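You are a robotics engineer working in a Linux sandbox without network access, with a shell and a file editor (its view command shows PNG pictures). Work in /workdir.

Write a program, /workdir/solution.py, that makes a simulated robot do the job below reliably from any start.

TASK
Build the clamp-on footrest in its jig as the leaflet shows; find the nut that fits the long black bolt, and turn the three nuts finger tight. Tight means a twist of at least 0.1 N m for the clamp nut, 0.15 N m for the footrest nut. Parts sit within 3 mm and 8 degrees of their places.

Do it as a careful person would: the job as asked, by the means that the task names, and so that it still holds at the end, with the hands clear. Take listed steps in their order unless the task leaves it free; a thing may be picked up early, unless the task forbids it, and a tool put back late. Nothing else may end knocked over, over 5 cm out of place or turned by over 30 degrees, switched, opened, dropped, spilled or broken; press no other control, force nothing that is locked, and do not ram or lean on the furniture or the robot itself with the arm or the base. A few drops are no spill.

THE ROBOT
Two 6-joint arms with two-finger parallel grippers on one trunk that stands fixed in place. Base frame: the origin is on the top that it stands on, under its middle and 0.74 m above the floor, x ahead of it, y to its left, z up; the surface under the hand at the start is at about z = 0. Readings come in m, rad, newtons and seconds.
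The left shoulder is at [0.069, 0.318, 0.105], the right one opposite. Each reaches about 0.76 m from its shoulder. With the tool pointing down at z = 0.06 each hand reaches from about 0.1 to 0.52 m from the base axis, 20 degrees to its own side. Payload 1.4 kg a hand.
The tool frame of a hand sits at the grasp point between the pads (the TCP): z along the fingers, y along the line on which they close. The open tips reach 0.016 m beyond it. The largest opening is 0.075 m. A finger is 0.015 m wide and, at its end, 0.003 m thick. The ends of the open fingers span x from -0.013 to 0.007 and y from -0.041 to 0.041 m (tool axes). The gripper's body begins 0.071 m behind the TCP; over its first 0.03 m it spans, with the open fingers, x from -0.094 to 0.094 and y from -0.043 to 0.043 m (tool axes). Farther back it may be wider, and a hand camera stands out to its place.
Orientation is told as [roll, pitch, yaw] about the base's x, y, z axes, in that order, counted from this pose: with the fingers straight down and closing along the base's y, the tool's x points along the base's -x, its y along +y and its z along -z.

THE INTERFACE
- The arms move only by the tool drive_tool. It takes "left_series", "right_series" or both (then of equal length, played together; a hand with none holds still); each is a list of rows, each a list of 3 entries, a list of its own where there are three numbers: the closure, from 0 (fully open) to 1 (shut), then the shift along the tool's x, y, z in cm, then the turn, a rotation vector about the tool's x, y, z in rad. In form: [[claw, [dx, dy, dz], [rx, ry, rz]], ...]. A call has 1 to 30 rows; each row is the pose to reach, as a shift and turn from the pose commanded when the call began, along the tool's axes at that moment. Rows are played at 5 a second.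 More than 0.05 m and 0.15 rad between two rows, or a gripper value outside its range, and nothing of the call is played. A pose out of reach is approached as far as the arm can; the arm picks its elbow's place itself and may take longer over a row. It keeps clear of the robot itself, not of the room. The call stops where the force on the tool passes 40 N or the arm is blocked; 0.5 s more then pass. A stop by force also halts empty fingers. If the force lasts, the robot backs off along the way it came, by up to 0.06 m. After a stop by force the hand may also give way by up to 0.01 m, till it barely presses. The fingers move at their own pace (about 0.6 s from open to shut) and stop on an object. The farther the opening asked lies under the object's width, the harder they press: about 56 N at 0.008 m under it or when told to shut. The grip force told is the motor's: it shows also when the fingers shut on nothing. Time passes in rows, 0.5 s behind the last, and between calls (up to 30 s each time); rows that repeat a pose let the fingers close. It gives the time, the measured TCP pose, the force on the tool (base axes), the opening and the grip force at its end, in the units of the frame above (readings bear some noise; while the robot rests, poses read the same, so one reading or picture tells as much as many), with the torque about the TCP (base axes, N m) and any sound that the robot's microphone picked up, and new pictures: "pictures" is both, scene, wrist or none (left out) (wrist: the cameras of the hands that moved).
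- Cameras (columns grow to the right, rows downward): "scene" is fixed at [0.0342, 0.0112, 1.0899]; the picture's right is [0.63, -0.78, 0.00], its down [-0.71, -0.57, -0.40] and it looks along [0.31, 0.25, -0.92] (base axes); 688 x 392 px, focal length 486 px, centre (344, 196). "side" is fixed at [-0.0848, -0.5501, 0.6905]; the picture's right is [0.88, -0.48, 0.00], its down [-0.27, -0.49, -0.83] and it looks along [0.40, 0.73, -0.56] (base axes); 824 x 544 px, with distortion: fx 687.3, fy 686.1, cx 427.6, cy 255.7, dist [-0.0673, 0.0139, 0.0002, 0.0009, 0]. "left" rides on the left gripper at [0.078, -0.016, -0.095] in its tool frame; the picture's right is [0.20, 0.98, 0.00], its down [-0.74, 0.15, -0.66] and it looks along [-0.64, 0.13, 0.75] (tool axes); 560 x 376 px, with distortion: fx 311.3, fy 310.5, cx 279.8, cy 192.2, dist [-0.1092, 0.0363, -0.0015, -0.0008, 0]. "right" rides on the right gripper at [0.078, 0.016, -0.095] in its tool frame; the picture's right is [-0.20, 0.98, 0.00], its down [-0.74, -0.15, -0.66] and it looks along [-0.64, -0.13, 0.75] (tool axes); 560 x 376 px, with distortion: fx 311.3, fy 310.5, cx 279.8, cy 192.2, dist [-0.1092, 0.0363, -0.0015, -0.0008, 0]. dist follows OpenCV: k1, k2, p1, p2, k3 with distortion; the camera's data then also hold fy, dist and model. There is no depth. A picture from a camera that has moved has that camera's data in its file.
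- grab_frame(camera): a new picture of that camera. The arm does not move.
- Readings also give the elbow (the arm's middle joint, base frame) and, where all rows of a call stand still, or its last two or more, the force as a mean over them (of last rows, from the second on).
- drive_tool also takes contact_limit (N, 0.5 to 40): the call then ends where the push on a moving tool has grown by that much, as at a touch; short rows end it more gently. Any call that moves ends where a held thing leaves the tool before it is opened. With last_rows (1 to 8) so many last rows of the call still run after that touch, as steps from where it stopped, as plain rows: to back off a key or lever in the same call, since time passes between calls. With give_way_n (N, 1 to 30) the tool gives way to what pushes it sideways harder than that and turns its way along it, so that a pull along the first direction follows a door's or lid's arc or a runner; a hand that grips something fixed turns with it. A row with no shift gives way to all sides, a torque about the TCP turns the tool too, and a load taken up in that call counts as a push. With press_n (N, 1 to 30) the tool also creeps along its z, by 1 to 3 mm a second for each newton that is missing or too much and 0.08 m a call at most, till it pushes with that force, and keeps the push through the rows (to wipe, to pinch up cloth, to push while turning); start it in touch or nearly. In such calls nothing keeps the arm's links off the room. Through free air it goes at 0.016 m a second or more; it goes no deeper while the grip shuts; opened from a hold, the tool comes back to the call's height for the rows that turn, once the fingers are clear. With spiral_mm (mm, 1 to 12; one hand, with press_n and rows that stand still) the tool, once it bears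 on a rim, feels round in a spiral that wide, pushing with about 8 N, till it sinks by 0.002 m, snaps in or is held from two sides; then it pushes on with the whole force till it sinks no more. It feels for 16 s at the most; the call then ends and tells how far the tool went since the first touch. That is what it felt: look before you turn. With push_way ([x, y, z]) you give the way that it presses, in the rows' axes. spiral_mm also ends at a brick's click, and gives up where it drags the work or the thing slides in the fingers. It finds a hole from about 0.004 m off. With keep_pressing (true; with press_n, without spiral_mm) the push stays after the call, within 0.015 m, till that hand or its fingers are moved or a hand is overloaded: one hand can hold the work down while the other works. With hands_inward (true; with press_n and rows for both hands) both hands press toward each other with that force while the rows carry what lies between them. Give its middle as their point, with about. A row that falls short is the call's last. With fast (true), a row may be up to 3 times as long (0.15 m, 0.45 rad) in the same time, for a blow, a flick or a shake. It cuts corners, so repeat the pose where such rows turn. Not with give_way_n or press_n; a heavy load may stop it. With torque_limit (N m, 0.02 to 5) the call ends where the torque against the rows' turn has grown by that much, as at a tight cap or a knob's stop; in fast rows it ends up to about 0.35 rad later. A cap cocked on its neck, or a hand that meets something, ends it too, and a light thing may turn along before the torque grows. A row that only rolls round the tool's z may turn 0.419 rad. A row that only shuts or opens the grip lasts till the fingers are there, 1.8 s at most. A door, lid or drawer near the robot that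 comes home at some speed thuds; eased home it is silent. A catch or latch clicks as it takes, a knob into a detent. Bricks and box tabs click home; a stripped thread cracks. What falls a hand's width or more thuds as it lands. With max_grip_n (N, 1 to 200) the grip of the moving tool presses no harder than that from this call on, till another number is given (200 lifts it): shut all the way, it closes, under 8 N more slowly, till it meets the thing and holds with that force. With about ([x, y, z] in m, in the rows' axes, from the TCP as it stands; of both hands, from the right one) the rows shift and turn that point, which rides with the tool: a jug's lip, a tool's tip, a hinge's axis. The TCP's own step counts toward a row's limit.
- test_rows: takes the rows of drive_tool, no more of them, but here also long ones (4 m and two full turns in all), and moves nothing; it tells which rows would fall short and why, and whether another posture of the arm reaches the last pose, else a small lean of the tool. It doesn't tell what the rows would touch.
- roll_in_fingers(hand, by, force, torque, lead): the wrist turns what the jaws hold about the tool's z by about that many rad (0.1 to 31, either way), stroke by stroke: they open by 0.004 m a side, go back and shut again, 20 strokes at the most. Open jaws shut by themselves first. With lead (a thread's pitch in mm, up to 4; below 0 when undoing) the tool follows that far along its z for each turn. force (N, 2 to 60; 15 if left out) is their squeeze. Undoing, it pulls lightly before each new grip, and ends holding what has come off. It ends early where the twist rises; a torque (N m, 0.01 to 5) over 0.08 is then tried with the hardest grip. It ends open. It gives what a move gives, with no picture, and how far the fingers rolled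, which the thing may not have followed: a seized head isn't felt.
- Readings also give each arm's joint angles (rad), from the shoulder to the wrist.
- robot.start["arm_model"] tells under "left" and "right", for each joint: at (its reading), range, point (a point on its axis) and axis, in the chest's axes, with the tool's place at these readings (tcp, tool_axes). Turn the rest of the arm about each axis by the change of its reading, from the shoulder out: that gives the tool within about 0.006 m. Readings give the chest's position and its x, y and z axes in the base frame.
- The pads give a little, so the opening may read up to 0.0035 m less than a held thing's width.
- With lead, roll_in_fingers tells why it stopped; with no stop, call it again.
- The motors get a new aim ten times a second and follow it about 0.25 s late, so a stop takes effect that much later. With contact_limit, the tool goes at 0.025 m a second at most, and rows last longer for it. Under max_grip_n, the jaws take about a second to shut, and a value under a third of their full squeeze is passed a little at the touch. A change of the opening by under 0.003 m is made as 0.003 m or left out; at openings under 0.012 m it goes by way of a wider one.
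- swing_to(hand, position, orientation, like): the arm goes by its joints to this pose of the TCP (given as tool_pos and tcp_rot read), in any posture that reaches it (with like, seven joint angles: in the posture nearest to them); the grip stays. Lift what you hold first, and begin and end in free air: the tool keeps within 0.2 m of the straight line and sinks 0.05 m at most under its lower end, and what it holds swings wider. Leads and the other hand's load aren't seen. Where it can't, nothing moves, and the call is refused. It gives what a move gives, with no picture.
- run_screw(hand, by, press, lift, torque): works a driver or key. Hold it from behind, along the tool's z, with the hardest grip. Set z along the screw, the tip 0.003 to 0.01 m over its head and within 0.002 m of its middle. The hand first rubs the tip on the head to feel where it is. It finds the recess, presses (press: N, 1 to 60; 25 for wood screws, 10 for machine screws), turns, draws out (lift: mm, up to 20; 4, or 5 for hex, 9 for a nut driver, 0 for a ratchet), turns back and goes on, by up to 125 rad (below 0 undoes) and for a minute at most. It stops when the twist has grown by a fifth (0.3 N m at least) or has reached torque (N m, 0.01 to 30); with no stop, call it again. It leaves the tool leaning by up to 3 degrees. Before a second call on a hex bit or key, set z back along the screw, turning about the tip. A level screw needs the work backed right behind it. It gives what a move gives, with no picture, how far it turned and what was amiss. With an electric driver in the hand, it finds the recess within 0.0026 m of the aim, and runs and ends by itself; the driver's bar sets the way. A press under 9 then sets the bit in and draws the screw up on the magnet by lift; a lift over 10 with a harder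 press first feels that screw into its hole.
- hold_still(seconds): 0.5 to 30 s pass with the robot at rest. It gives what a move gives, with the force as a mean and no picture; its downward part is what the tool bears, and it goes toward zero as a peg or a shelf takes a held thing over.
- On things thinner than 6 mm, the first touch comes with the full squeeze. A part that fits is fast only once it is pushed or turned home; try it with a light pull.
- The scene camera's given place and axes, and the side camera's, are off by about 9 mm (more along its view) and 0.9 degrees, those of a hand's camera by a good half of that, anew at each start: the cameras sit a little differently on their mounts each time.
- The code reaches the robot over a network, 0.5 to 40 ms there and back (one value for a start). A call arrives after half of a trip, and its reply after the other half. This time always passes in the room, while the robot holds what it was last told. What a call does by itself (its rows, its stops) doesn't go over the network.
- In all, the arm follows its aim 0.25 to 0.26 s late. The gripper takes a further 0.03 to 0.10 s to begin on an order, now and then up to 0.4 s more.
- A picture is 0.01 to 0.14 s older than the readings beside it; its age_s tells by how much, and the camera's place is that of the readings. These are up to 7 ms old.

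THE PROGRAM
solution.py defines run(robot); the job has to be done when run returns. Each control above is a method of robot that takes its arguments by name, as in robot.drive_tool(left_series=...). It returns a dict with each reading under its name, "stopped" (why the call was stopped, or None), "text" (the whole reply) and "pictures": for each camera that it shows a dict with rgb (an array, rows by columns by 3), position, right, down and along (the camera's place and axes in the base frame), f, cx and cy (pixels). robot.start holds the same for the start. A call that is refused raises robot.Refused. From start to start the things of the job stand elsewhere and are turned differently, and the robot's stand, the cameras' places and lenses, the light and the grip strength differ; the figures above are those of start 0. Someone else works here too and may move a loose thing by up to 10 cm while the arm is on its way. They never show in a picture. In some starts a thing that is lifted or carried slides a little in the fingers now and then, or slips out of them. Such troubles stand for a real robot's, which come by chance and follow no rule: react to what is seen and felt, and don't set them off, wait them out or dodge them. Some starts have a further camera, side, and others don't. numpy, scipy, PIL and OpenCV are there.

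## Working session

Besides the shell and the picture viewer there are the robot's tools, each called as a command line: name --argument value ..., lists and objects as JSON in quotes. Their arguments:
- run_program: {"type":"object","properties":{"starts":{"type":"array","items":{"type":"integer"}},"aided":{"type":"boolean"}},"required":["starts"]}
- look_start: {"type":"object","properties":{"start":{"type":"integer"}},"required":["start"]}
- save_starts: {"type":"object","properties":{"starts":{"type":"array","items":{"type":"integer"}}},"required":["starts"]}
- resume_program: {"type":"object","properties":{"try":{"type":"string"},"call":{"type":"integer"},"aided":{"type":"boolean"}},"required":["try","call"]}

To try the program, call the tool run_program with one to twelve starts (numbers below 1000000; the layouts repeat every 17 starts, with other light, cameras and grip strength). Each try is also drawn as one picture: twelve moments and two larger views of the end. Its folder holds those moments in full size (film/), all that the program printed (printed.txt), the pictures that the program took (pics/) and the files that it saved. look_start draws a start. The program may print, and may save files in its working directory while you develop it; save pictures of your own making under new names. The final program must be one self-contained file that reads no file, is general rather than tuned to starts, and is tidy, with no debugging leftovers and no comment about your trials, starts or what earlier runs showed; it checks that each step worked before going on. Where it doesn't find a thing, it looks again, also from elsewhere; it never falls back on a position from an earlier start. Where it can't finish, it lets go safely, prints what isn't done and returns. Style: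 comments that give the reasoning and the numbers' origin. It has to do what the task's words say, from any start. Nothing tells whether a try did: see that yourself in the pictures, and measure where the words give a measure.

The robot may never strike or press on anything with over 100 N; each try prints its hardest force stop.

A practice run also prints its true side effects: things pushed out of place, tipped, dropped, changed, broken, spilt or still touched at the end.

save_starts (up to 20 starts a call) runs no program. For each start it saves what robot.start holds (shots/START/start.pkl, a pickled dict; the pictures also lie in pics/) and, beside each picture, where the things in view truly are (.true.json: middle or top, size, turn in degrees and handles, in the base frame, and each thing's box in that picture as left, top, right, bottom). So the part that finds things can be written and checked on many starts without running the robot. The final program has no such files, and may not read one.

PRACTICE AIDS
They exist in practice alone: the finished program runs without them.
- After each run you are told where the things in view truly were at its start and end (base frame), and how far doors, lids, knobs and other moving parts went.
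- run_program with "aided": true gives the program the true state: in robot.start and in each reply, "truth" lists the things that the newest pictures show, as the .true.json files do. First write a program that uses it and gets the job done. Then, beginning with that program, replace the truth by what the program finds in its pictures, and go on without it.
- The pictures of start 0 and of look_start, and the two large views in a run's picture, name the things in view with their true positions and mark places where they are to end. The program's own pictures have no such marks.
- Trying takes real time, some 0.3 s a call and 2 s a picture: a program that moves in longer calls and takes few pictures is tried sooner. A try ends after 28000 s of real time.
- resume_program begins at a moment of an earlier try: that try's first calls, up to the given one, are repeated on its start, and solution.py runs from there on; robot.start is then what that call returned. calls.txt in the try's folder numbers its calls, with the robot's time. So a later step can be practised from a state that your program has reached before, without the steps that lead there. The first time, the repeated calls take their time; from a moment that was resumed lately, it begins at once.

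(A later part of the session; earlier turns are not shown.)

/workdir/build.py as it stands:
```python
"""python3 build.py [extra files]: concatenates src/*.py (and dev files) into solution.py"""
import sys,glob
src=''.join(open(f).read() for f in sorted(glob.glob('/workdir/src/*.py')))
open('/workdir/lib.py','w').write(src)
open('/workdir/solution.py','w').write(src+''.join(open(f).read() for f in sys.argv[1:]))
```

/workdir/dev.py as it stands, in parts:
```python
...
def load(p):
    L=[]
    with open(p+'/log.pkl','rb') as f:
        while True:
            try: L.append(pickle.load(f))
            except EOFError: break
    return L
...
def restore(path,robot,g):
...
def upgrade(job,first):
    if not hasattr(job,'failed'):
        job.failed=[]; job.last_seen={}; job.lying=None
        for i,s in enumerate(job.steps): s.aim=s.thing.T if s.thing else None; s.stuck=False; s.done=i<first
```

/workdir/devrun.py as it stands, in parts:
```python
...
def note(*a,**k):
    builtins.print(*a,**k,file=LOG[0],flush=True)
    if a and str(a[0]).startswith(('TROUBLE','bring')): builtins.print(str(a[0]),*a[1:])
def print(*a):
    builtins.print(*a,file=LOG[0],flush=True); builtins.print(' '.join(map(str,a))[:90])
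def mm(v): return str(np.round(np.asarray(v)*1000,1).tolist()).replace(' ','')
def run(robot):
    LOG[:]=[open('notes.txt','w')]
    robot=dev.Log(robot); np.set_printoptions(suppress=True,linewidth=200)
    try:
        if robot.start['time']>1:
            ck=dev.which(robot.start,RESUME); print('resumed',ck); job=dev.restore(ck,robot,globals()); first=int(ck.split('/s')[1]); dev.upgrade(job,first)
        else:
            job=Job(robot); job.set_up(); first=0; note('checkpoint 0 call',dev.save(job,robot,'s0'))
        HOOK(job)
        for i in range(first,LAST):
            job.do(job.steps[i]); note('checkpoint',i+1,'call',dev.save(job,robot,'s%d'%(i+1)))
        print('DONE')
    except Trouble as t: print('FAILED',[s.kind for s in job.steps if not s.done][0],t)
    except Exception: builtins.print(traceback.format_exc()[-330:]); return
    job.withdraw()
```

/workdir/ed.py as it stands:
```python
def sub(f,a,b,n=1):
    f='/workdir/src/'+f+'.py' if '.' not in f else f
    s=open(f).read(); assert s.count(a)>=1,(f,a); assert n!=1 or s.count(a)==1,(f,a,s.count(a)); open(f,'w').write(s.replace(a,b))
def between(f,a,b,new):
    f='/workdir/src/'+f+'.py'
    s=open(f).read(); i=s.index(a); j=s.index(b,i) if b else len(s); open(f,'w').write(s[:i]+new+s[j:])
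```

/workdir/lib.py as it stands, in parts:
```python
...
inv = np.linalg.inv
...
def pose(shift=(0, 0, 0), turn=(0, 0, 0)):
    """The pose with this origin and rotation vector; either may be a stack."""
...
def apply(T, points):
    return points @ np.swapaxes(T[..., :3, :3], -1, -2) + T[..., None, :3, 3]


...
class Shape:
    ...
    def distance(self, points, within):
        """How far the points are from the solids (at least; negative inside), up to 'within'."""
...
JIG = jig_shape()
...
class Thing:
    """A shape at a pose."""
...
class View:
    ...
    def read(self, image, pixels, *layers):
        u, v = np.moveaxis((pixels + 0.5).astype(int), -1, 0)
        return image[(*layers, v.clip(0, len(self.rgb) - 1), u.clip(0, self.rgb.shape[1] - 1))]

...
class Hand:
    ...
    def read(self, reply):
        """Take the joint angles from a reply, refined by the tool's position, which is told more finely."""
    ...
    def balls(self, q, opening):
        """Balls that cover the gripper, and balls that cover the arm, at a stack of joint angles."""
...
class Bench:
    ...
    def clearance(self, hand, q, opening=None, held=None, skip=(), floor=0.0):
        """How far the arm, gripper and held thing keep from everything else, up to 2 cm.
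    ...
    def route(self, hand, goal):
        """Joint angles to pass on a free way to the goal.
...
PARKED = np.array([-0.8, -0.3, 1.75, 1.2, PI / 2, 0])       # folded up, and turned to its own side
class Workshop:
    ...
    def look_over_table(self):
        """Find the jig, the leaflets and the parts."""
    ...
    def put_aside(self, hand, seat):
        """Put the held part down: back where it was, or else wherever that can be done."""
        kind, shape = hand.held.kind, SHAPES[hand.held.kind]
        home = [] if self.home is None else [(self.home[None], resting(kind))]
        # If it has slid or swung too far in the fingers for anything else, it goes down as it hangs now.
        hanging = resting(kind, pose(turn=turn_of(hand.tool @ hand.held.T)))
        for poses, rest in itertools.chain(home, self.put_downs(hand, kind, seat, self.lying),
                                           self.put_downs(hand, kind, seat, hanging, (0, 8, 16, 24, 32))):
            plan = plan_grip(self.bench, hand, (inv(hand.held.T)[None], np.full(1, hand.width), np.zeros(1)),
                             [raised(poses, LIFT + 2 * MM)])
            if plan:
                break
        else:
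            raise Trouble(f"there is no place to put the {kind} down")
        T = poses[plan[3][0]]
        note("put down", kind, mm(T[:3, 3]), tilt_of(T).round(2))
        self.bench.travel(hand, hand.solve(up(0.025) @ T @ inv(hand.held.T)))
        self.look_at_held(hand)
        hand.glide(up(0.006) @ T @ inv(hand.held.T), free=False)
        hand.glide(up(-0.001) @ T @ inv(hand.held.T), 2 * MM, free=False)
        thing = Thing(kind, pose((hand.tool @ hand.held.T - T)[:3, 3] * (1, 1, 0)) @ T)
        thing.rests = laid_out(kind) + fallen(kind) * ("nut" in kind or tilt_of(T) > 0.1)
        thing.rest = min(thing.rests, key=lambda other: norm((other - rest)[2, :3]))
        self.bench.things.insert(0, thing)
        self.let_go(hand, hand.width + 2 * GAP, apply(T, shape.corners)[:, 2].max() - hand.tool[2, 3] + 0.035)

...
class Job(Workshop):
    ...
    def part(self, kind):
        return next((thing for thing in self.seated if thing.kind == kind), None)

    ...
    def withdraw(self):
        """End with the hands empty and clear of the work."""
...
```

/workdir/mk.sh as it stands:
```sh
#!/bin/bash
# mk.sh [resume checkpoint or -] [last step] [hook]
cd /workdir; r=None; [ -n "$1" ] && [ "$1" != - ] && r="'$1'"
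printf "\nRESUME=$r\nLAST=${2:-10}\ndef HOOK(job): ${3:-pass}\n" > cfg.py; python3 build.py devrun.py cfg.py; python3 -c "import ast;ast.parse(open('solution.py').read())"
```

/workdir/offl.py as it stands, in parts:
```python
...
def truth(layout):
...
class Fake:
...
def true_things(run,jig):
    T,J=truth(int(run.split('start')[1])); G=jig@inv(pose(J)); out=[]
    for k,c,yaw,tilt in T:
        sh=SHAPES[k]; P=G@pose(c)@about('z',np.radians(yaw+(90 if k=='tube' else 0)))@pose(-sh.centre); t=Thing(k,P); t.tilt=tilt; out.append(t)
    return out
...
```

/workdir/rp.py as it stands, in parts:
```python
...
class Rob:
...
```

run_program --starts '[47,48,49,50,51,56,57,63]' --aided true

```text
start 47: the program ran to its end; ended at 1288 s after 536 calls; force stops 0; side effects: none; picture: runs/023_start47/film.png
truly, at the start (base frame, m): clamp u-bolt middle [0.233, 0.585, 0.033], turned -90.0 degrees; long black footrest bolt middle [0.102, 0.567, 0.053], turned -113.0 degrees; crash bar tube middle [0.147, 0.463, 0.014], turned 15.0 degrees; clamp saddle middle [0.301, 0.663, 0.007], turned 79.0 degrees; footrest bracket middle [0.235, 0.422, 0.013], turned -89.0 degrees; footrest rubber middle [0.436, 0.554, 0.036], turned 122.0 degrees; footrest washer middle [0.438, 0.33, 0.002], turned -117.0 degrees; clamp nut middle [0.418, 0.174, 0.006], turned 45.0 degrees; clamp nut middle [0.447, 0.246, 0.006], turned 163.0 degrees; footrest nut middle [0.116, 0.375, 0.007], turned -175.0 degrees; leaflet middle [0.607, -0.155, 0.133], turned -90.0 degrees; warning bulb middle [0.223, -0.15, 0.016], turned -90.0 degrees; friction plate middle [0.408, -0.535, 0.012], turned -90.0 degrees; warning bulb middle [0.223, -0.108, 0.016], turned -90.0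 degrees; warning bulb middle [0.223, -0.066, 0.016], turned -90.0 degrees; large bezel middle [0.343, 0.015, 0.007], turned -90.0 degrees
truly, at the end (base frame, m): clamp u-bolt middle [0.348, 0.46, 0.042], turned -91.0 degrees; long black footrest bolt middle [0.348, 0.388, 0.099], turned -150.0 degrees; crash bar tube middle [0.348, 0.459, 0.034], turned -90.0 degrees; clamp saddle middle [0.348, 0.459, 0.049], turned 90.0 degrees; footrest bracket middle [0.348, 0.433, 0.059], turned -90.0 degrees; footrest rubber middle [0.436, 0.554, 0.036], turned 122.0 degrees; footrest washer middle [0.438, 0.33, 0.002], turned -117.0 degrees; clamp nut middle [0.347, 0.441, 0.074], turned -45.0 degrees; clamp nut middle [0.502, 0.298, 0.006], turned 162.0 degrees; footrest nut middle [0.116, 0.375, 0.007], turned -175.0 degrees; friction plate middle [0.275, -0.535, 0.012], turned -90.0 degrees; friction plate middle [0.142, -0.535, 0.012], turned -90.0 degrees; friction plate middle [0.408, -0.535, 0.012], turned -90.0 degrees; oversize nut middle [0.313, 0.305, 0.008], turned -50.0 degrees; lifter plate middle [0.138, -0.646, 0.013], turned -90.0 degrees; undersize nut middle [0.313, 0.245, 0.007], turned -70.0 degrees
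Trouble: the clamp nut has moved
seek clamp nut 0.14 4 [('[501.6,297.9,5.5]', 0.74), ('[398.2,292.7,5.5]', 0.39), ('[323.6,344.4,7.7]', 0.28)]
Trouble: the clamp nut is out of reach
Trouble: the clamp nut is out of reach
Trouble: the clamp nut is out of reach
Trouble: the clamp nut is out of reach
FAILED clamp nut given up after 5 tries

start 48: the program crashed; ended at 498 s after 214 calls; force stops 0; side effects: fr tube is still touched; picture: runs/023_start48/film.png
truly, at the start (base frame, m): clamp u-bolt middle [0.233, 0.385, 0.033], turned -90.0 degrees; long black footrest bolt middle [0.128, 0.44, 0.053], turned -114.0 degrees; crash bar tube middle [0.279, 0.323, 0.014], turned 96.0 degrees; clamp saddle middle [0.454, 0.169, 0.007], turned 159.0 degrees; footrest bracket middle [0.239, 0.134, 0.008], turned -94.0 degrees; footrest rubber middle [0.333, 0.448, 0.036], turned -110.0 degrees; footrest washer middle [0.382, 0.051, 0.002], turned -86.0 degrees; clamp nut middle [0.115, 0.165, 0.006], turned 88.0 degrees; clamp nut middle [0.314, -0.027, 0.006], turned 33.0 degrees; footrest nut middle [0.448, 0.069, 0.007], turned 66.0 degrees; large bezel middle [0.343, -0.185, 0.007], turned -90.0 degrees; leaflet middle [0.607, -0.355, 0.133], turned -90.0 degrees; speedometer middle [0.25, -0.19, 0.013], turned -90.0 degrees; leaflet middle [0.613, 0.222, 0.133], turned -93.0 degrees; oversize nut middle [0.313, 0.105, 0.008], turned -50.0 degrees; small bezel middle [0.338, -0.103, 0.007], turned -90.0 degrees
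truly, at the end (base frame, m): clamp u-bolt middle [0.348, 0.261, 0.042], turned -90.0 degrees; long black footrest bolt middle [0.348, 0.188, 0.099], turned -151.0 degrees; crash bar tube middle [0.275, 0.322, 0.065], turned 96.0 degrees; clamp saddle middle [0.454, 0.169, 0.007], turned 159.0 degrees; footrest bracket middle [0.239, 0.134, 0.008], turned -94.0 degrees; footrest rubber middle [0.333, 0.448, 0.036], turned -110.0 degrees; footrest washer middle [0.382, 0.051, 0.002], turned -86.0 degrees; clamp nut middle [0.115, 0.165, 0.006], turned 88.0 degrees; clamp nut middle [0.314, -0.027, 0.006], turned 33.0 degrees; footrest nut middle [0.448, 0.069, 0.007], turned 66.0 degrees; oversize nut middle [0.313, 0.105, 0.008], turned -50.0 degrees; undersize nut middle [0.313, 0.045, 0.007], turned -70.0 degrees; friction plate middle [0.275, -0.735, 0.012], turned -90.0 degrees; speedometer middle [0.25, -0.19, 0.013], turned -90.0 degrees; friction plate middle [0.142, -0.735, 0.012], turned -90.0 degrees; large bezel middle [0.343, -0.185, 0.007], turned -90.0 degrees
bring left tube 0.08 lean 0.10
^^^^
  File "solution.py", line 2012, in fetch
    if not good and self.bring(hand, thing, ways[0, 0]):
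                    ~~~~~~~~~~^^^^^^^^^^^^^^^^^^^^^^^^^
  File "solution.py", line 1999, in bring
    self.put_aside(hand, seat)
    ~~~~~~~~~~~~~~^^^^^^^^^^^^
  File "solution.py", line 1969, in put_aside
    plan = plan_grip(self.bench, hand, (inv(hand.held.T)[None], [hand.width], np.zeros(1)),
                     [raised(poses, LIFT + 2 * MM)])
  File "solution.py", line 1625, in plan_grip
    tips = height + TIP * z - 5 * MM * abs(x) - (widths / 2 + GAP) * abs(y)
                                                 ~~~~~~~^~~
TypeError: unsupported operand type(s) for /: 'list' and 'int'

Traceback (most recent call last):
  File "solution.py", line 2516, in run
    job.withdraw()
    ~~~~~~~~~~~~^^
  File "solution.py", line 2472, in withdraw
    self.attempt(lambda: (self.free_hands(step), self.park(self.hand)),
    ~~~~~~~~~~~~^^^^^^^^^^^^^^^^^^^^^^^^^^^^^^^^^^^^^^^^^^^^^^^^^^^^^^^
  File "solution.py", line 2456, in attempt
    return action()
  File "solution.py", line 2472, in <lambda>
    self.attempt(lambda: (self.free_hands(step), self.park(self.hand)),
                          ~~~~~~~~~~~~~~~^^^^^^
  File "solution.py", line 2443, in free_hands
    self.put_aside(hand, self.jig.T @ step.seat)
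    ~~~~~~~~~~~~~~^^^^^^^^^^^^^^^^^^^^^^^^^^^^^^
  File "solution.py", line 1969, in put_aside
    plan = plan_grip(self.bench, hand, (inv(hand.held.T)[None], [hand.width], np.zeros(1)),
  File "solution.py", line 1625, in plan_grip
    tips = height + TIP * z - 5 * MM * abs(x) - (widths / 2 + GAP) * abs(y)
                                                 ~~~~~~~^~~
TypeError: unsupported operand type(s) for /: 'list' and 'int'

start 49: the program ran to its end; ended at 295 s after 98 calls; force stops 0; side effects: none; picture: runs/023_start49/film.png
truly, at the start (base frame, m): clamp u-bolt middle [0.183, 0.235, 0.033], turned -90.0 degrees; long black footrest bolt middle [0.117, 0.254, 0.053], turned -91.0 degrees; crash bar tube middle [0.041, 0.116, 0.014], turned 91.0 degrees; clamp saddle middle [0.501, 0.292, 0.007], turned 163.0 degrees; footrest bracket middle [0.186, 0.072, 0.013], turned -95.0 degrees; footrest rubber middle [0.429, 0.26, 0.036], turned -136.0 degrees; footrest washer middle [0.334, -0.09, 0.002], turned -114.0 degrees; clamp nut middle [0.259, -0.176, 0.006], turned 15.0 degrees; clamp nut middle [0.083, 0.004, 0.006], turned 144.0 degrees; footrest nut middle [0.061, -0.147, 0.007], turned -57.0 degrees; large bezel middle [0.293, -0.335, 0.007], turned -90.0 degrees; small bezel middle [0.288, -0.253, 0.007], turned -90.0 degrees; fuel gauge middle [0.2, -0.261, 0.013], turned -90.0 degrees; speedometer middle [0.2, -0.34, 0.013], turned -90.0 degrees; undersize nut middle [0.263, -0.105, 0.007], turned -70.0 degrees; leaflet middle [0.557, -0.505, 0.133], turned -90.0 degrees
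truly, at the end (base frame, m): clamp u-bolt middle [0.183, 0.235, 0.033], turned -90.0 degrees; long black footrest bolt middle [0.117, 0.254, 0.053], turned -91.0 degrees; crash bar tube middle [0.041, 0.116, 0.014], turned 91.0 degrees; clamp saddle middle [0.501, 0.292, 0.007], turned 163.0 degrees; footrest bracket middle [0.186, 0.072, 0.013], turned -95.0 degrees; footrest rubber middle [0.429, 0.26, 0.036], turned -136.0 degrees; footrest washer middle [0.334, -0.09, 0.002], turned -114.0 degrees; clamp nut middle [0.259, -0.176, 0.006], turned 15.0 degrees; clamp nut middle [0.083, 0.004, 0.006], turned 144.0 degrees; footrest nut middle [0.061, -0.147, 0.007], turned -57.0 degrees; warning bulb middle [0.173, -0.5, 0.016], turned -90.0 degrees; warning bulb middle [0.173, -0.458, 0.016], turned -90.0 degrees; warning bulb middle [0.173, -0.416, 0.016], turned -90.0 degrees; speedometer middle [0.2, -0.34, 0.013], turned -90.0 degrees; large bezel middle [0.293, -0.335, 0.007], turned -90.0 degrees; fuel gauge middle [0.2, -0.261, 0.013], turned -90.0 degrees
Trouble: no free way
Trouble: no free way
Trouble: no free way
Trouble: no free way
Trouble: no free way
FAILED bolt given up after 5 tries
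Trouble: no free way

start 50: the program ran to its end; ended at 1691 s after 740 calls; force stops 0; side effects: none; picture: runs/023_start50/film.png
truly, at the start (base frame, m): clamp u-bolt middle [0.183, 0.235, 0.033], turned -90.0 degrees; long black footrest bolt middle [0.228, 0.285, 0.053], turned -103.0 degrees; crash bar tube middle [0.014, 0.14, 0.014], turned -125.0 degrees; clamp saddle middle [0.238, 0.226, 0.007], turned 81.0 degrees; footrest bracket middle [0.171, 0.081, 0.013], turned -98.0 degrees; footrest rubber middle [0.379, 0.28, 0.036], turned -165.0 degrees; footrest washer middle [0.344, -0.057, 0.012], turned -94.0 degrees; clamp nut middle [0.203, -0.048, 0.006], turned -63.0 degrees; clamp nut middle [0.398, 0.089, 0.006], turned -125.0 degrees; footrest nut middle [0.396, -0.074, 0.007], turned 104.0 degrees; large bezel middle [0.293, -0.335, 0.007], turned -90.0 degrees; small bezel middle [0.288, -0.253, 0.007], turned -90.0 degrees; leaflet middle [0.547, 0.14, 0.133], turned -85.0 degrees; fuel gauge middle [0.2, -0.261, 0.013], turned -90.0 degrees; speedometer middle [0.2, -0.34, 0.013], turned -90.0 degrees; undersize nut middle [0.263, -0.105, 0.007], turned -70.0 degrees
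truly, at the end (base frame, m): clamp u-bolt middle [0.298, 0.11, 0.043], turned -90.0 degrees; long black footrest bolt middle [0.298, 0.038, 0.099], turned 150.0 degrees; crash bar tube middle [0.297, 0.109, 0.034], turned -90.0 degrees; clamp saddle middle [0.321, 0.179, 0.011], turned 8.0 degrees; footrest bracket middle [0.171, 0.081, 0.013], turned -98.0 degrees; footrest rubber middle [0.379, 0.28, 0.036], turned -165.0 degrees; footrest washer middle [0.344, -0.057, 0.012], turned -94.0 degrees; clamp nut middle [0.203, -0.048, 0.006], turned -63.0 degrees; clamp nut middle [0.398, 0.089, 0.006], turned -125.0 degrees; footrest nut middle [0.396, -0.074, 0.007], turned 104.0 degrees; warning bulb middle [0.173, -0.458, 0.016], turned -90.0 degrees; warning bulb middle [0.173, -0.416, 0.016], turned -90.0 degrees; speedometer middle [0.2, -0.34, 0.013], turned -90.0 degrees; large bezel middle [0.293, -0.335, 0.007], turned -90.0 degrees; fuel gauge middle [0.2, -0.261, 0.013], turned -90.0 degrees; small bezel middle [0.288, -0.253, 0.007], turned -90.0 degrees
truly, parts that move: door lever turns from 0 (shut) to 40 (open) degrees: -0 at the start, -0 to -0 on the way, -0 at the end; light switch rocker turns from -7 (shut) to 7 (open) degrees: 7 at the start, 7 to 7 on the way, 7 at the end
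Trouble: the left arm stopped: stopped in row 12 (left hand): the held thing left the tool; the commanded pose is now the measured one
TROUBLE dropped at [300.8,113.4,130.4]
seek saddle 0.14 5 [('[178.9,108.7,7.0]', 0.53), ('[321.7,165.7,7.0]', 0.52), ('[169.4,54.8,7.0]', 0.48)]
seek saddle 0.28 19 [('[399.0,-89.4,7.0]', 0.36), ('[237.0,407.6,7.0]', 0.32), ('[321.9,175.0,7.0]', 0.26)]
seek saddle 0.5 37 [('[266.5,-452.7,7.0]', 0.64), ('[306.1,-456.4,7.0]', 0.62), ('[473.0,-326.1,7.0]', 0.58)]
Trouble: no saddle is to be seen
seek saddle 0.14 5 [('[335.5,-14.4,7.0]', 0.25), ('[320.4,165.3,7.0]', 0.22), ('[241.0,88.6,7.0]', 0.19)]
seek saddle 0.28 19 [('[235.0,408.6,7.0]', 0.33), ('[324.2,176.1,7.0]', 0.28), ('[296.7,408.0,7.0]', 0.27)]
seek saddle 0.5 37 [('[203.6,-362.6,7.0]', 0.42), ('[304.2,-348.7,7.0]', 0.36), ('[299.7,-254.7,7.0]', 0.3)]
Trouble: no saddle is to be seen
seek saddle 0.14 5 [('[330.5,-55.0,7.0]', 0.26), ('[304.6,-24.4,7.0]', 0.23), ('[223.0,101.1,7.0]', 0.23)]
seek saddle 0.28 19 [('[129.4,398.4,7.0]', 0.41), ('[223.5,408.1,7.0]', 0.29), ('[460.5,417.6,7.0]', 0.26)]
seek saddle 0.5 37 [('[474.1,-436.7,7.0]', 0.47), ('[472.7,-325.6,7.0]', 0.29), ('[482.7,-439.7,7.0]', 0.28)]
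Trouble: no saddle is to be seen
seek saddle 0.14 5 [('[329.6,-53.5,7.0]', 0.27), ('[321.4,165.0,7.0]', 0.22), ('[343.0,-3.9,7.0]', 0.21)]
seek saddle 0.28 18 [('[240.5,407.6,7.0]', 0.3), ('[385.8,414.8,7.0]', 0.28), ('[322.3,415.2,7.0]', 0.28)]
seek saddle 0.5 36 [('[404.3,397.9,7.0]', 0.45), ('[295.2,-264.1,7.0]', 0.36), ('[325.3,175.7,7.0]', 0.23)]
Trouble: no saddle is to be seen
FAILED saddle given up after 5 tries

start 51: the program crashed; ended at 1855 s after 848 calls; force stops 0; side effects: fr nut is still touched; picture: runs/023_start51/film.png
truly, at the start (base frame, m): clamp u-bolt middle [0.233, 0.535, 0.033], turned -90.0 degrees; long black footrest bolt middle [0.169, 0.578, 0.053], turned -84.0 degrees; crash bar tube middle [0.478, 0.577, 0.014], turned 81.0 degrees; clamp saddle middle [0.349, 0.494, 0.007], turned 24.0 degrees; footrest bracket middle [0.251, 0.362, 0.011], turned -84.0 degrees; footrest rubber middle [0.063, 0.438, 0.036], turned 130.0 degrees; footrest washer middle [0.396, 0.224, 0.007], turned -94.0 degrees; clamp nut middle [0.146, 0.361, 0.006], turned -118.0 degrees; clamp nut middle [0.431, 0.28, 0.006], turned 36.0 degrees; footrest nut middle [0.139, 0.217, 0.007], turned -51.0 degrees; leaflet middle [0.607, -0.205, 0.133], turned -90.0 degrees; warning bulb middle [0.223, -0.2, 0.016], turned -90.0 degrees; warning bulb middle [0.223, -0.158, 0.016], turned -90.0 degrees; warning bulb middle [0.223, -0.116, 0.016], turned -90.0 degrees; large bezel middle [0.343, -0.035, 0.007], turned -90.0 degrees; friction plate middle [0.408, -0.585, 0.012], turned -90.0 degrees
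truly, at the end (base frame, m): clamp u-bolt middle [0.348, 0.41, 0.043], turned -91.0 degrees; long black footrest bolt middle [0.348, 0.338, 0.099], turned -150.0 degrees; crash bar tube middle [0.347, 0.41, 0.034], turned 90.0 degrees; clamp saddle middle [0.349, 0.41, 0.049], turned 89.0 degrees; footrest bracket middle [0.348, 0.383, 0.059], turned -91.0 degrees; footrest rubber middle [0.348, 0.337, 0.098], turned 12.0 degrees; footrest washer middle [0.348, 0.339, 0.135], turned -9.0 degrees; clamp nut middle [0.348, 0.391, 0.067], turned -77.0 degrees; clamp nut middle [0.348, 0.429, 0.067], turned 3.0 degrees; footrest nut middle [0.14, 0.217, 0.062], turned -52.0 degrees; undersize nut middle [0.313, 0.195, 0.007], turned -70.0 degrees; fuel gauge middle [0.25, 0.039, 0.013], turned -90.0 degrees; friction plate middle [0.275, -0.585, 0.012], turned -90.0 degrees; friction plate middle [0.142, -0.585, 0.012], turned -90.0 degrees; small bezel middle [0.338, 0.047, 0.007], turned -90.0 degrees; friction plate middle [0.408, -0.585, 0.012], turned -90.0 degrees
bring left footrest nut 0.15 lean 0.20
^^^^
  File "solution.py", line 2012, in fetch
    if not good and self.bring(hand, thing, ways[0, 0]):
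                    ~~~~~~~~~~^^^^^^^^^^^^^^^^^^^^^^^^^
  File "solution.py", line 1999, in bring
    self.put_aside(hand, seat)
    ~~~~~~~~~~~~~~^^^^^^^^^^^^
  File "solution.py", line 1969, in put_aside
    plan = plan_grip(self.bench, hand, (inv(hand.held.T)[None], [hand.width], np.zeros(1)),
                     [raised(poses, LIFT + 2 * MM)])
  File "solution.py", line 1625, in plan_grip
    tips = height + TIP * z - 5 * MM * abs(x) - (widths / 2 + GAP) * abs(y)
                                                 ~~~~~~~^~~
TypeError: unsupported operand type(s) for /: 'list' and 'int'

Traceback (most recent call last):
  File "solution.py", line 2516, in run
    job.withdraw()
    ~~~~~~~~~~~~^^
  File "solution.py", line 2472, in withdraw
    self.attempt(lambda: (self.free_hands(step), self.park(self.hand)),
    ~~~~~~~~~~~~^^^^^^^^^^^^^^^^^^^^^^^^^^^^^^^^^^^^^^^^^^^^^^^^^^^^^^^
  File "solution.py", line 2456, in attempt
    return action()
  File "solution.py", line 2472, in <lambda>
    self.attempt(lambda: (self.free_hands(step), self.park(self.hand)),
                          ~~~~~~~~~~~~~~~^^^^^^
  File "solution.py", line 2443, in free_hands
    self.put_aside(hand, self.jig.T @ step.seat)
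    ~~~~~~~~~~~~~~^^^^^^^^^^^^^^^^^^^^^^^^^^^^^^
  File "solution.py", line 1969, in put_aside
    plan = plan_grip(self.bench, hand, (inv(hand.held.T)[None], [hand.width], np.zeros(1)),
  File "solution.py", line 1625, in plan_grip
    tips = height + TIP * z - 5 * MM * abs(x) - (widths / 2 + GAP) * abs(y)
                                                 ~~~~~~~^~~
TypeError: unsupported operand type(s) for /: 'list' and 'int'

start 56: the program crashed; ended at 766 s after 353 calls; force stops 0; side effects: fr arm is still touched; picture: runs/023_start56/film.png
truly, at the start (base frame, m): clamp u-bolt middle [0.233, 0.385, 0.033], turned -90.0 degrees; long black footrest bolt middle [0.233, 0.474, 0.053], turned -55.0 degrees; crash bar tube middle [0.362, 0.328, 0.014], turned -80.0 degrees; clamp saddle middle [0.473, 0.432, 0.007], turned 122.0 degrees; footrest bracket middle [0.215, 0.139, 0.009], turned -78.0 degrees; footrest rubber middle [0.414, 0.473, 0.036], turned 4.0 degrees; footrest washer middle [0.392, 0.087, 0.01], turned -129.0 degrees; clamp nut middle [0.144, 0.385, 0.006], turned -47.0 degrees; clamp nut middle [0.055, 0.103, 0.006], turned 19.0 degrees; footrest nut middle [0.113, 0.23, 0.007], turned 171.0 degrees; large bezel middle [0.343, -0.185, 0.007], turned -90.0 degrees; warning bulb middle [0.223, -0.308, 0.016], turned -90.0 degrees; warning bulb middle [0.223, -0.35, 0.016], turned -90.0 degrees; leaflet middle [0.607, -0.355, 0.133], turned -90.0 degrees; speedometer middle [0.25, -0.19, 0.013], turned -90.0 degrees; small bezel middle [0.338, -0.103, 0.007], turned -90.0 degrees
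truly, at the end (base frame, m): clamp u-bolt middle [0.349, 0.261, 0.042], turned -90.0 degrees; long black footrest bolt middle [0.348, 0.188, 0.099], turned -91.0 degrees; crash bar tube middle [0.348, 0.26, 0.034], turned -90.0 degrees; clamp saddle middle [0.349, 0.26, 0.049], turned 90.0 degrees; footrest bracket middle [0.352, 0.235, 0.18], turned -89.0 degrees; footrest rubber middle [0.414, 0.473, 0.036], turned 4.0 degrees; footrest washer middle [0.392, 0.087, 0.01], turned -129.0 degrees; clamp nut middle [0.055, 0.103, 0.006], turned 19.0 degrees; footrest nut middle [0.113, 0.23, 0.007], turned 171.0 degrees; oversize nut middle [0.313, 0.105, 0.008], turned -50.0 degrees; warning bulb middle [0.223, -0.35, 0.016], turned -90.0 degrees; undersize nut middle [0.313, 0.045, 0.007], turned -70.0 degrees; warning bulb middle [0.223, -0.308, 0.016], turned -90.0 degrees; leaflet middle [0.608, 0.154, 0.133], turned -95.0 degrees; warning bulb middle [0.223, -0.266, 0.016], turned -90.0 degrees; friction plate middle [0.275, -0.735, 0.012], turned -90.0 degrees
Trouble: the left hand has come down on something
    ~~~~~~~~~~~~^^^^^^
  File "solution.py", line 2426, in recover
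    self.free_hands(step)
    ~~~~~~~~~~~~~~~^^^^^^
  File "solution.py", line 2443, in free_hands
    self.put_aside(hand, self.jig.T @ step.seat)
    ~~~~~~~~~~~~~~^^^^^^^^^^^^^^^^^^^^^^^^^^^^^^
  File "solution.py", line 1969, in put_aside
    plan = plan_grip(self.bench, hand, (inv(hand.held.T)[None], [hand.width], np.zeros(1)),
                     [raised(poses, LIFT + 2 * MM)])
  File "solution.py", line 1625, in plan_grip
    tips = height + TIP * z - 5 * MM * abs(x) - (widths / 2 + GAP) * abs(y)
                                                 ~~~~~~~^~~
TypeError: unsupported operand type(s) for /: 'list' and 'int'

Traceback (most recent call last):
  File "solution.py", line 2516, in run
    job.withdraw()
    ~~~~~~~~~~~~^^
  File "solution.py", line 2472, in withdraw
    self.attempt(lambda: (self.free_hands(step), self.park(self.hand)),
    ~~~~~~~~~~~~^^^^^^^^^^^^^^^^^^^^^^^^^^^^^^^^^^^^^^^^^^^^^^^^^^^^^^^
  File "solution.py", line 2456, in attempt
    return action()
  File "solution.py", line 2472, in <lambda>
    self.attempt(lambda: (self.free_hands(step), self.park(self.hand)),
                          ~~~~~~~~~~~~~~~^^^^^^
  File "solution.py", line 2443, in free_hands
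    self.put_aside(hand, self.jig.T @ step.seat)
    ~~~~~~~~~~~~~~^^^^^^^^^^^^^^^^^^^^^^^^^^^^^^
  File "solution.py", line 1969, in put_aside
    plan = plan_grip(self.bench, hand, (inv(hand.held.T)[None], [hand.width], np.zeros(1)),
  File "solution.py", line 1625, in plan_grip
    tips = height + TIP * z - 5 * MM * abs(x) - (widths / 2 + GAP) * abs(y)
                                                 ~~~~~~~^~~
TypeError: unsupported operand type(s) for /: 'list' and 'int'

start 57: the program ran to its end; ended at 1652 s after 693 calls; force stops 0; side effects: none; picture: runs/023_start57/film.png
truly, at the start (base frame, m): clamp u-bolt middle [0.233, 0.285, 0.033], turned -90.0 degrees; long black footrest bolt middle [0.24, 0.382, 0.053], turned -120.0 degrees; crash bar tube middle [0.418, 0.356, 0.014], turned -76.0 degrees; clamp saddle middle [0.141, 0.199, 0.007], turned -100.0 degrees; footrest bracket middle [0.251, 0.161, 0.011], turned -86.0 degrees; footrest rubber middle [0.459, 0.082, 0.036], turned 153.0 degrees; footrest washer middle [0.375, 0.016, 0.002], turned -87.0 degrees; clamp nut middle [0.164, 0.34, 0.006], turned 40.0 degrees; clamp nut middle [0.247, 0.008, 0.006], turned 46.0 degrees; footrest nut middle [0.454, -0.05, 0.007], turned -17.0 degrees; large bezel middle [0.343, -0.285, 0.007], turned -90.0 degrees; small bezel middle [0.338, -0.203, 0.007], turned -90.0 degrees; speedometer middle [0.25, -0.29, 0.013], turned -90.0 degrees; fuel gauge middle [0.25, -0.211, 0.013], turned -90.0 degrees; warning bulb middle [0.223, -0.366, 0.016], turned -90.0 degrees; warning bulb middle [0.223, -0.408, 0.016], turned -90.0 degrees
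truly, at the end (base frame, m): clamp u-bolt middle [0.348, 0.16, 0.042], turned -90.0 degrees; long black footrest bolt middle [0.348, 0.088, 0.099], turned 152.0 degrees; crash bar tube middle [0.348, 0.16, 0.034], turned -90.0 degrees; clamp saddle middle [0.349, 0.16, 0.049], turned 90.0 degrees; footrest bracket middle [0.253, 0.161, 0.015], turned -87.0 degrees; footrest rubber middle [0.459, 0.082, 0.036], turned 153.0 degrees; footrest washer middle [0.375, 0.016, 0.002], turned -87.0 degrees; clamp nut middle [0.164, 0.34, 0.006], turned 40.0 degrees; clamp nut middle [0.247, 0.008, 0.006], turned 46.0 degrees; footrest nut middle [0.454, -0.05, 0.007], turned -17.0 degrees; warning bulb middle [0.223, -0.45, 0.016], turned -90.0 degrees; warning bulb middle [0.223, -0.408, 0.016], turned -90.0 degrees; warning bulb middle [0.223, -0.366, 0.016], turned -90.0 degrees; speedometer middle [0.25, -0.29, 0.013], turned -90.0 degrees; large bezel middle [0.343, -0.285, 0.007], turned -90.0 degrees; fuel gauge middle [0.25, -0.211, 0.013], turned -90.0 degrees
bring left bracket 0.26 lean 0.00
Trouble: the fingers missed the bracket: they read 5.7 mm
seek bracket 0.14 4 [('[416.8,55.7,10.5]', 0.4), ('[230.3,305.0,3.0]', 0.2), ('[211.7,313.6,8.0]', 0.11)]
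seek bracket 0.28 17 [('[497.4,55.5,3.0]', 0.39), ('[-42.8,-119.9,10.9]', 0.29), ('[499.5,102.4,3.0]', 0.26)]
seek bracket 0.5 35 [('[352.3,-246.5,7.0]', 0.37), ('[-37.4,-358.9,11.9]', 0.3), ('[-93.4,350.9,10.2]', 0.3)]
Trouble: no bracket is to be seen
seek bracket 0.14 4 [('[230.8,306.1,3.0]', 0.22), ('[265.3,156.0,6.2]', 0.22), ('[426.5,185.4,11.4]', 0.14)]
seek bracket 0.28 17 [('[-42.9,-119.8,12.0]', 0.29), ('[266.6,157.7,3.0]', 0.18), ('[4.7,-145.9,10.9]', 0.14)]
seek bracket 0.5 35 [('[757.3,-102.1,13.0]', 0.38), ('[-38.4,-338.0,11.5]', 0.28), ('[-72.1,90.7,9.7]', 0.19)]
Trouble: no bracket is to be seen
seek bracket 0.14 5 [('[267.9,154.4,3.0]', 0.25), ('[427.2,176.3,9.7]', 0.21), ('[412.9,41.7,7.8]', -0.16)]
seek bracket 0.28 18 [('[471.8,81.2,13.0]', 0.35), ('[-62.7,-116.3,8.4]', 0.3), ('[-61.9,-120.5,9.9]', 0.3)]
seek bracket 0.5 36 [('[468.0,81.8,13.0]', 0.29), ('[262.1,160.5,11.0]', 0.27), ('[-39.5,-122.2,10.9]', 0.24)]
Trouble: no bracket is to be seen
seek bracket 0.14 4 [('[267.9,149.0,3.0]', 0.24), ('[399.7,-9.9,3.0]', 0.13), ('[405.2,-9.9,3.0]', 0.13)]
seek bracket 0.28 17 [('[489.2,-80.7,11.2]', 0.3), ('[232.4,300.5,3.0]', 0.28), ('[-31.3,-134.4,10.9]', 0.24)]
seek bracket 0.5 35 [('[267.5,155.7,3.0]', 0.21), ('[-75.2,94.1,9.8]', 0.19), ('[-90.1,122.5,9.0]', 0.13)]
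Trouble: no bracket is to be seen
FAILED bracket given up after 5 tries

start 63: the program ran to its end; ended at 1470 s after 590 calls; force stops 0; side effects: none; picture: runs/023_start63/film.png
truly, at the start (base frame, m): clamp u-bolt middle [0.233, 0.285, 0.033], turned -90.0 degrees; long black footrest bolt middle [0.277, 0.351, 0.053], turned -89.0 degrees; crash bar tube middle [0.231, 0.226, 0.014], turned 94.0 degrees; clamp saddle middle [0.081, 0.172, 0.007], turned -135.0 degrees; footrest bracket middle [0.204, 0.071, 0.01], turned -79.0 degrees; footrest rubber middle [0.347, 0.347, 0.036], turned 85.0 degrees; footrest washer middle [0.398, -0.054, 0.002], turned -90.0 degrees; clamp nut middle [0.321, -0.133, 0.006], turned -18.0 degrees; clamp nut middle [0.406, -0.13, 0.006], turned 10.0 degrees; footrest nut middle [0.447, -0.05, 0.007], turned 163.0 degrees; large bezel middle [0.343, -0.285, 0.007], turned -90.0 degrees; small bezel middle [0.338, -0.203, 0.007], turned -90.0 degrees; speedometer middle [0.25, -0.29, 0.013], turned -90.0 degrees; fuel gauge middle [0.25, -0.211, 0.013], turned -90.0 degrees; warning bulb middle [0.223, -0.366, 0.016], turned -90.0 degrees; warning bulb middle [0.223, -0.408, 0.016], turned -90.0 degrees
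truly, at the end (base frame, m): clamp u-bolt middle [0.348, 0.16, 0.043], turned -90.0 degrees; long black footrest bolt middle [0.348, 0.088, 0.099], turned 153.0 degrees; crash bar tube middle [0.347, 0.16, 0.034], turned 90.0 degrees; clamp saddle middle [0.347, 0.16, 0.049], turned -90.0 degrees; footrest bracket middle [0.203, 0.07, 0.015], turned -79.0 degrees; footrest rubber middle [0.347, 0.347, 0.036], turned 85.0 degrees; footrest washer middle [0.398, -0.054, 0.002], turned -90.0 degrees; clamp nut middle [0.321, -0.133, 0.006], turned -18.0 degrees; clamp nut middle [0.406, -0.13, 0.006], turned 10.0 degrees; footrest nut middle [0.447, -0.05, 0.007], turned 163.0 degrees; warning bulb middle [0.223, -0.45, 0.016], turned -90.0 degrees; warning bulb middle [0.223, -0.408, 0.016], turned -90.0 degrees; warning bulb middle [0.223, -0.366, 0.016], turned -90.0 degrees; speedometer middle [0.25, -0.29, 0.013], turned -90.0 degrees; large bezel middle [0.343, -0.285, 0.007], turned -90.0 degrees; fuel gauge middle [0.25, -0.211, 0.013], turned -90.0 degrees
truly, parts that move: door lever turns from 0 (shut) to 40 (open) degrees: -0 at the start, -0 to -0 on the way, -0 at the end
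bring left bracket 0.21 lean 0.10
Trouble: the fingers missed the bracket: they read 5.7 mm
a view is left out: no free way
seek bracket 0.14 5 [('[338.3,35.5,3.0]', 0.24), ('[209.9,69.1,7.7]', 0.2)]
seek bracket 0.28 18 [('[113.2,294.7,8.9]', 0.3), ('[320.1,-225.2,9.0]', 0.27), ('[204.6,70.1,13.0]', 0.23)]
seek bracket 0.5 35 [('[623.8,436.6,8.1]', 0.43), ('[507.2,453.4,6.3]', 0.34), ('[-3.1,-256.8,11.4]', 0.34)]
Trouble: no bracket is to be seen
seek bracket 0.14 5 [('[283.0,140.5,8.6]', 0.43), ('[205.7,71.1,8.2]', 0.18)]
Trouble: the bracket is out of reach
Trouble: the bracket is out of reach
seek bracket 0.14 5 [('[360.3,24.2,3.0]', 0.38), ('[423.4,141.7,8.6]', 0.22), ('[236.2,303.5,3.0]', 0.2)]
seek bracket 0.28 17 [('[369.7,384.0,3.0]', 0.35), ('[456.3,432.9,7.7]', 0.3), ('[116.0,320.3,11.9]', 0.28)]
seek bracket 0.5 35 [('[729.5,-285.1,9.0]', 0.42), ('[337.8,-246.8,7.4]', 0.36), ('[337.7,-241.3,8.5]', 0.34)]
Trouble: no bracket is to be seen
FAILED bracket given up after 5 tries
```

```bash
cd /workdir; python3 - <<'E'
from ed import *
sub('j_work','(inv(hand.held.T)[None], [hand.width], np.zeros(1))','(inv(hand.held.T)[None], np.full(1, hand.width), np.zeros(1))')
sub('devrun.py',"('TROUBLE','seek','bring')","('TROUBLE','bring')")
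sub('devrun.py',"builtins.print(traceback.format_exc()[-700:])\n    job.withdraw()","builtins.print(traceback.format_exc()[-330:]); return\n    job.withdraw()")
sub('devrun.py',"[:150])","[:90])")
E
./mk.sh; head -12 runs/023_start49/notes.txt | cut -c1-150; tail -14 runs/023_start47/notes.txt | cut -c1-150; grep -B7 "come down" runs/023_start56/notes.txt | cut -c1-150; grep -A3 "^inspect bracket" runs/023_start5[16]/notes.txt | cut -c1-130
```

```text
calibrated 14 0.52
near bolt []
Trouble: no free way
Trouble: no free way
Trouble: no free way
Trouble: no free way
Trouble: no free way
FAILED bolt given up after 5 tries
Trouble: no free way
Trouble: the clamp nut is out of reach
 seated clamp nut 0.75 [-0.6,-0.4,6.2] tilt 0.01
inspect clamp nut 3 [0.5  0.34] clamp nut [501.8,298.9,-0.0] 0.0
inspect clamp nut 3 [0.41 0.34] clamp nut [502.1,297.2,-0.0] 0.0
Trouble: the clamp nut is out of reach
 seated clamp nut 0.74 [-0.5,-0.3,6.2] tilt 0.00
inspect clamp nut 3 [0.47 0.33] clamp nut [501.9,299.4,0.0] 0.0
inspect clamp nut 3 [0.38 0.31] clamp nut [500.7,297.3,0.0] 0.0
Trouble: the clamp nut is out of reach
 seated clamp nut 0.72 [-0.5,-0.4,6.2] tilt 0.00
inspect clamp nut 3 [0.5  0.35] clamp nut [501.9,299.0,-0.0] 0.0
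inspect clamp nut 3 [0.4  0.28] clamp nut [500.7,297.1,-0.0] 0.0
Trouble: the clamp nut is out of reach
FAILED clamp nut given up after 5 tries
  miss [0.8,0.4,-0.4]
 sight 0.80  [0.0,-0.0,-0.0] [0.3,-0.4,-0.3] arm [-0.1,-0.5,0.2] [0.3,-0.4,-1.3]
  miss [0.1,-0.8,0.3]
  caught [3.9,-3.3,6.5] 0 [3.2, -1.0, 4.8]
 sight 0.76  [0.0,-0.0,0.0] [-0.8,-2.0,-0.2] arm [-0.1,-0.2,0.3] [0.5,-0.2,-1.4]
  in True [0.0,0.0,0.0] [-0.0,1.2,1.1]
 sight 0.76  [0.0,-0.0,-0.0] [0.4,-0.3,-0.3] arm [-0.1,-0.2,0.2] [0.5,-0.2,-1.4]
Trouble: the left hand has come down on something
runs/023_start51/notes.txt:inspect bracket 3 [0.58] bracket [249.6,363.3,7.1] 0.25
runs/023_start51/notes.txt- block [(np.float64(0.5), '[-122.2,-2.9]')]
runs/023_start51/notes.txt-bracket plan 0.99 pitch -0.4 [-13.4,-0.0,12.7]
runs/023_start51/notes.txt- over 0.67 [0.0,1.5,0.0]
--
runs/023_start56/notes.txt:inspect bracket 3 [0.77] bracket [211.1,143.3,5.0] 0.1
runs/023_start56/notes.txt- block [(np.float64(0.53), '[-124.1,-1.1]')]
runs/023_start56/notes.txt-bracket plan 0.96 pitch -0.6 [23.3,0.0,12.4]
runs/023_start56/notes.txt- over 0.85 [0.5,-2.5,0.0]
```

```bash
cd /workdir; cat > t25.py <<'E'
from rp import *; mm=lib.mm
def calls(run,a,b):
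    for n,k,r in dev.load(run):
        if n=='drive_tool' and a<=r['_n']<=b: print(r['_n'],len(list(k.values())[0]),r['left_tool_pos'],r['left_force'],r['left_width'],r['stopped'],np.round(list(k.values())[0][-1][1],2))
if __name__=='__main__':
    calls('runs/023_start56',346,353)
    L=dev.load('runs/023_start49'); R=Fake(L[0][2]); job=Job(R); r=[r for n,k,r in L if 'left_joint angles' in r][-1]
    for h in job.hands: h.read(r)
    print(job.hand.q,job.helper.q); B=job.bench; T,J=truth(49); B.lean=9; B.leaflets=[]
    B.things=[Thing('jig',pose(J),JIG)]+true_things('start49',pose(J))
    print(B.clearance(job.hand,np.array([job.hand.q,PARKED])), B.clearance(job.helper,np.array([job.helper.q,PARKED])))
    try: print(B.route(job.hand,PARKED))
    except Trouble as t: print(t)
E
python3 t25.py
```

```text
346 5 [0.3503, 0.2041, 0.1004] [-0.1, 3.2, 13.6] 0.0293 None [0.45 0.07 0.75]
347 30 [0.3504, 0.204, 0.1003] [-0.4, 3.5, 13.7] 0.0293 None [-16.89 -22.75 -50.57]
348 5 [0.3504, 0.204, 0.1003] [-0.5, 3.2, 13.2] 0.0293 None [ 0.22 -0.73 -0.23]
349 2 [0.3504, 0.204, 0.1003] [0.1, 2.3, 13.8] 0.0293 None [0. 0. 0.]
350 27 [0.3542, 0.2059, 0.1906] [-4.6, 0.0, -4.9] 0.0293 None [-6.02  0.28 -9.86]
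351 6 [0.3543, 0.2059, 0.1907] [-3.9, 0.8, -4.6] 0.0293 None [0.04 0.72 1.99]
352 2 [0.3543, 0.2059, 0.1907] [-3.4, 0.2, -5.0] 0.0293 None [0. 0. 0.]
353 3 [0.3563, 0.2072, 0.187] [-3.3, 1.3, -4.5] 0.0293 None [0.37 0.38 0.26]
[-0.8  -0.32  1.75  1.2   1.6  -0.  ] [-0.8  -0.3   1.76  1.2   1.57  0.  ]
[0.02 0.02] [0.02 0.02]
[array([-0.8 , -0.3 ,  1.75,  1.2 ,  1.57,  0.  ])]
```

```bash
cd /workdir; cat > ry.py <<'E'
# replays a run's replies to the present code
from rp import *; mm=lib.mm
class End(BaseException): pass
class Replay:
    class Refused(Exception): pass
    def __init__(s,run,first=0,last=1e9):
        s.f=open(run+'/log.pkl','rb'); s.start=pickle.load(s.f)[2]; s.first=first; s.stop=last; s.n=0
    def note(s,*a,**k): pass
    def __getattr__(s,name):
        def f(**k):
            if name=='test_rows' and getattr(s,'free',0) is True: return {'text':''}
            while True:
                try: n,_,r=pickle.load(s.f)
                except EOFError: raise End
                if not n.startswith('note') and r['_n']>s.first and (n!='test_rows' or name==n): break
            if n!=name or r['_n']>s.stop: print('diverged',n,name,r['_n']); raise End
            s.last=r; return r
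        return f
def job_at(run,ck=None,last=1e9):
    run=glob.glob('runs/'+run)[0]; R=Replay(run,0,last)
    if ck is None: return Job(R),R
    job=dev.restore(run[5:]+'/s%d'%ck,R,vars(lib)); R.first=R.n; dev.upgrade(job,ck); return job,R
def why(B,h,q,op=None,held=None):
    """clearance from each thing alone"""
    keep=B.things,B.leaflets,B.fixed; B.things=B.leaflets=B.fixed=[]; out={'none':B.clearance(h,q,op,held).min()}
    for i,t in enumerate(keep[0]+keep[1]+keep[2]):
        B.things=[t]; c=B.clearance(h,q,op,held).min()
        if c<out['none']: out[t.kind+mm(t.centre)]=c
    B.things,B.leaflets,B.fixed=keep; return {k:round(float(v)*1000,1) for k,v in out.items()}
E
cat > t26.py <<'E'
from ry import *
job,R=job_at('023_start49'); job.look_over_table(); B=job.bench; h=job.hand
print([(t.kind,mm(t.centre),round(float(t.score),2)) for t in B.things+B.leaflets]); print(h.q,why(B,h,h.q),why(B,h,PARKED))
R=Rob(); job,_=job_at('023_start56',4); B=job.bench; h=job.hand
for n,k,r in dev.load('runs/023_start56'):
    if n=='drive_tool' and r['_n']==346: h.read(r); print(why(B,h,h.q), [t for t in r.get('truth',[]) if 'bolt' in t['name']])
g,rad,_,_=h.balls(h.q[None],h.width); b=job.part('bolt'); d=b.shape.distance(apply(inv(b.T),g[0]),.1)-rad; i=d.argmin(); print(d[i],mm(apply(inv(h.tool),g[0][i:i+1])),mm(apply(inv(h.tool)@b.T,np.array([[0,0,.105]]))))
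E
python3 t26.py
```

```text
[('jig', '[297.6,80.9,27.0]', 0.0), ('washer', '[332.2,-92.8,1.5]', 1.22), ('rubber', '[428.9,258.6,36.0]', 1.09), ('tube', '[40.6,115.8,14.0]', 1.09), ('bracket', '[185.3,71.4,13.0]', 1.0), ('footrest nut', '[59.3,-147.1,7.0]', 0.91), ('undersize nut', '[262.2,-106.7,6.5]', 0.88), ('oversize nut', '[260.7,-47.9,7.5]', 0.86), ('U-bolt', '[183.6,235.0,33.5]', 0.81), ('clamp nut', '[258.7,-178.3,5.5]', 0.73), ('clamp nut', '[81.4,2.8,5.5]', 0.73), ('saddle', '[501.2,290.0,7.0]', 0.72), ('bolt', '[115.9,251.5,52.5]', 0.66), ('leaflet', '[504.9,-49.1,132.5]', 0.51), ('leaflet', '[514.3,-148.4,132.5]', 0.45)]
[ 1.32  0.47  1.38  0.53  1.6  -1.99] {'none': 20.0, 'bolt[115.9,251.5,52.5]': 8.8} {'none': 20.0}
{'none': 20.0, 'jig[346.5,234.0,27.0]': 20.0, 'bracket[211.1,142.2,8.8]': 20.0, 'bolt[344.6,190.1,98.5]': 5.4, 'U-bolt[347.5,261.8,41.2]': 20.0, 'tube[346.9,261.7,34.2]': 20.0, 'saddle[348.1,261.3,48.7]': 20.0} [{'name': 'clamp u-bolt', 'centre': [0.349, 0.261, 0.042], 'size': [0.046, 0.008, 0.061], 'yaw': -90.0, 'tilt': 1, 'foot_top_z': [0.012, 0.073]}, {'name': 'long black footrest bolt', 'centre': [0.348, 0.188, 0.099], 'size': [0.019, 0.022, 0.105], 'yaw': -91.0, 'tilt': 0, 'foot_top_z': [0.047, 0.152]}]
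0.005407283707356058 [[-45.7,-17.2,-29.8]] [[-41.4,-3.5,-26.7]]
```

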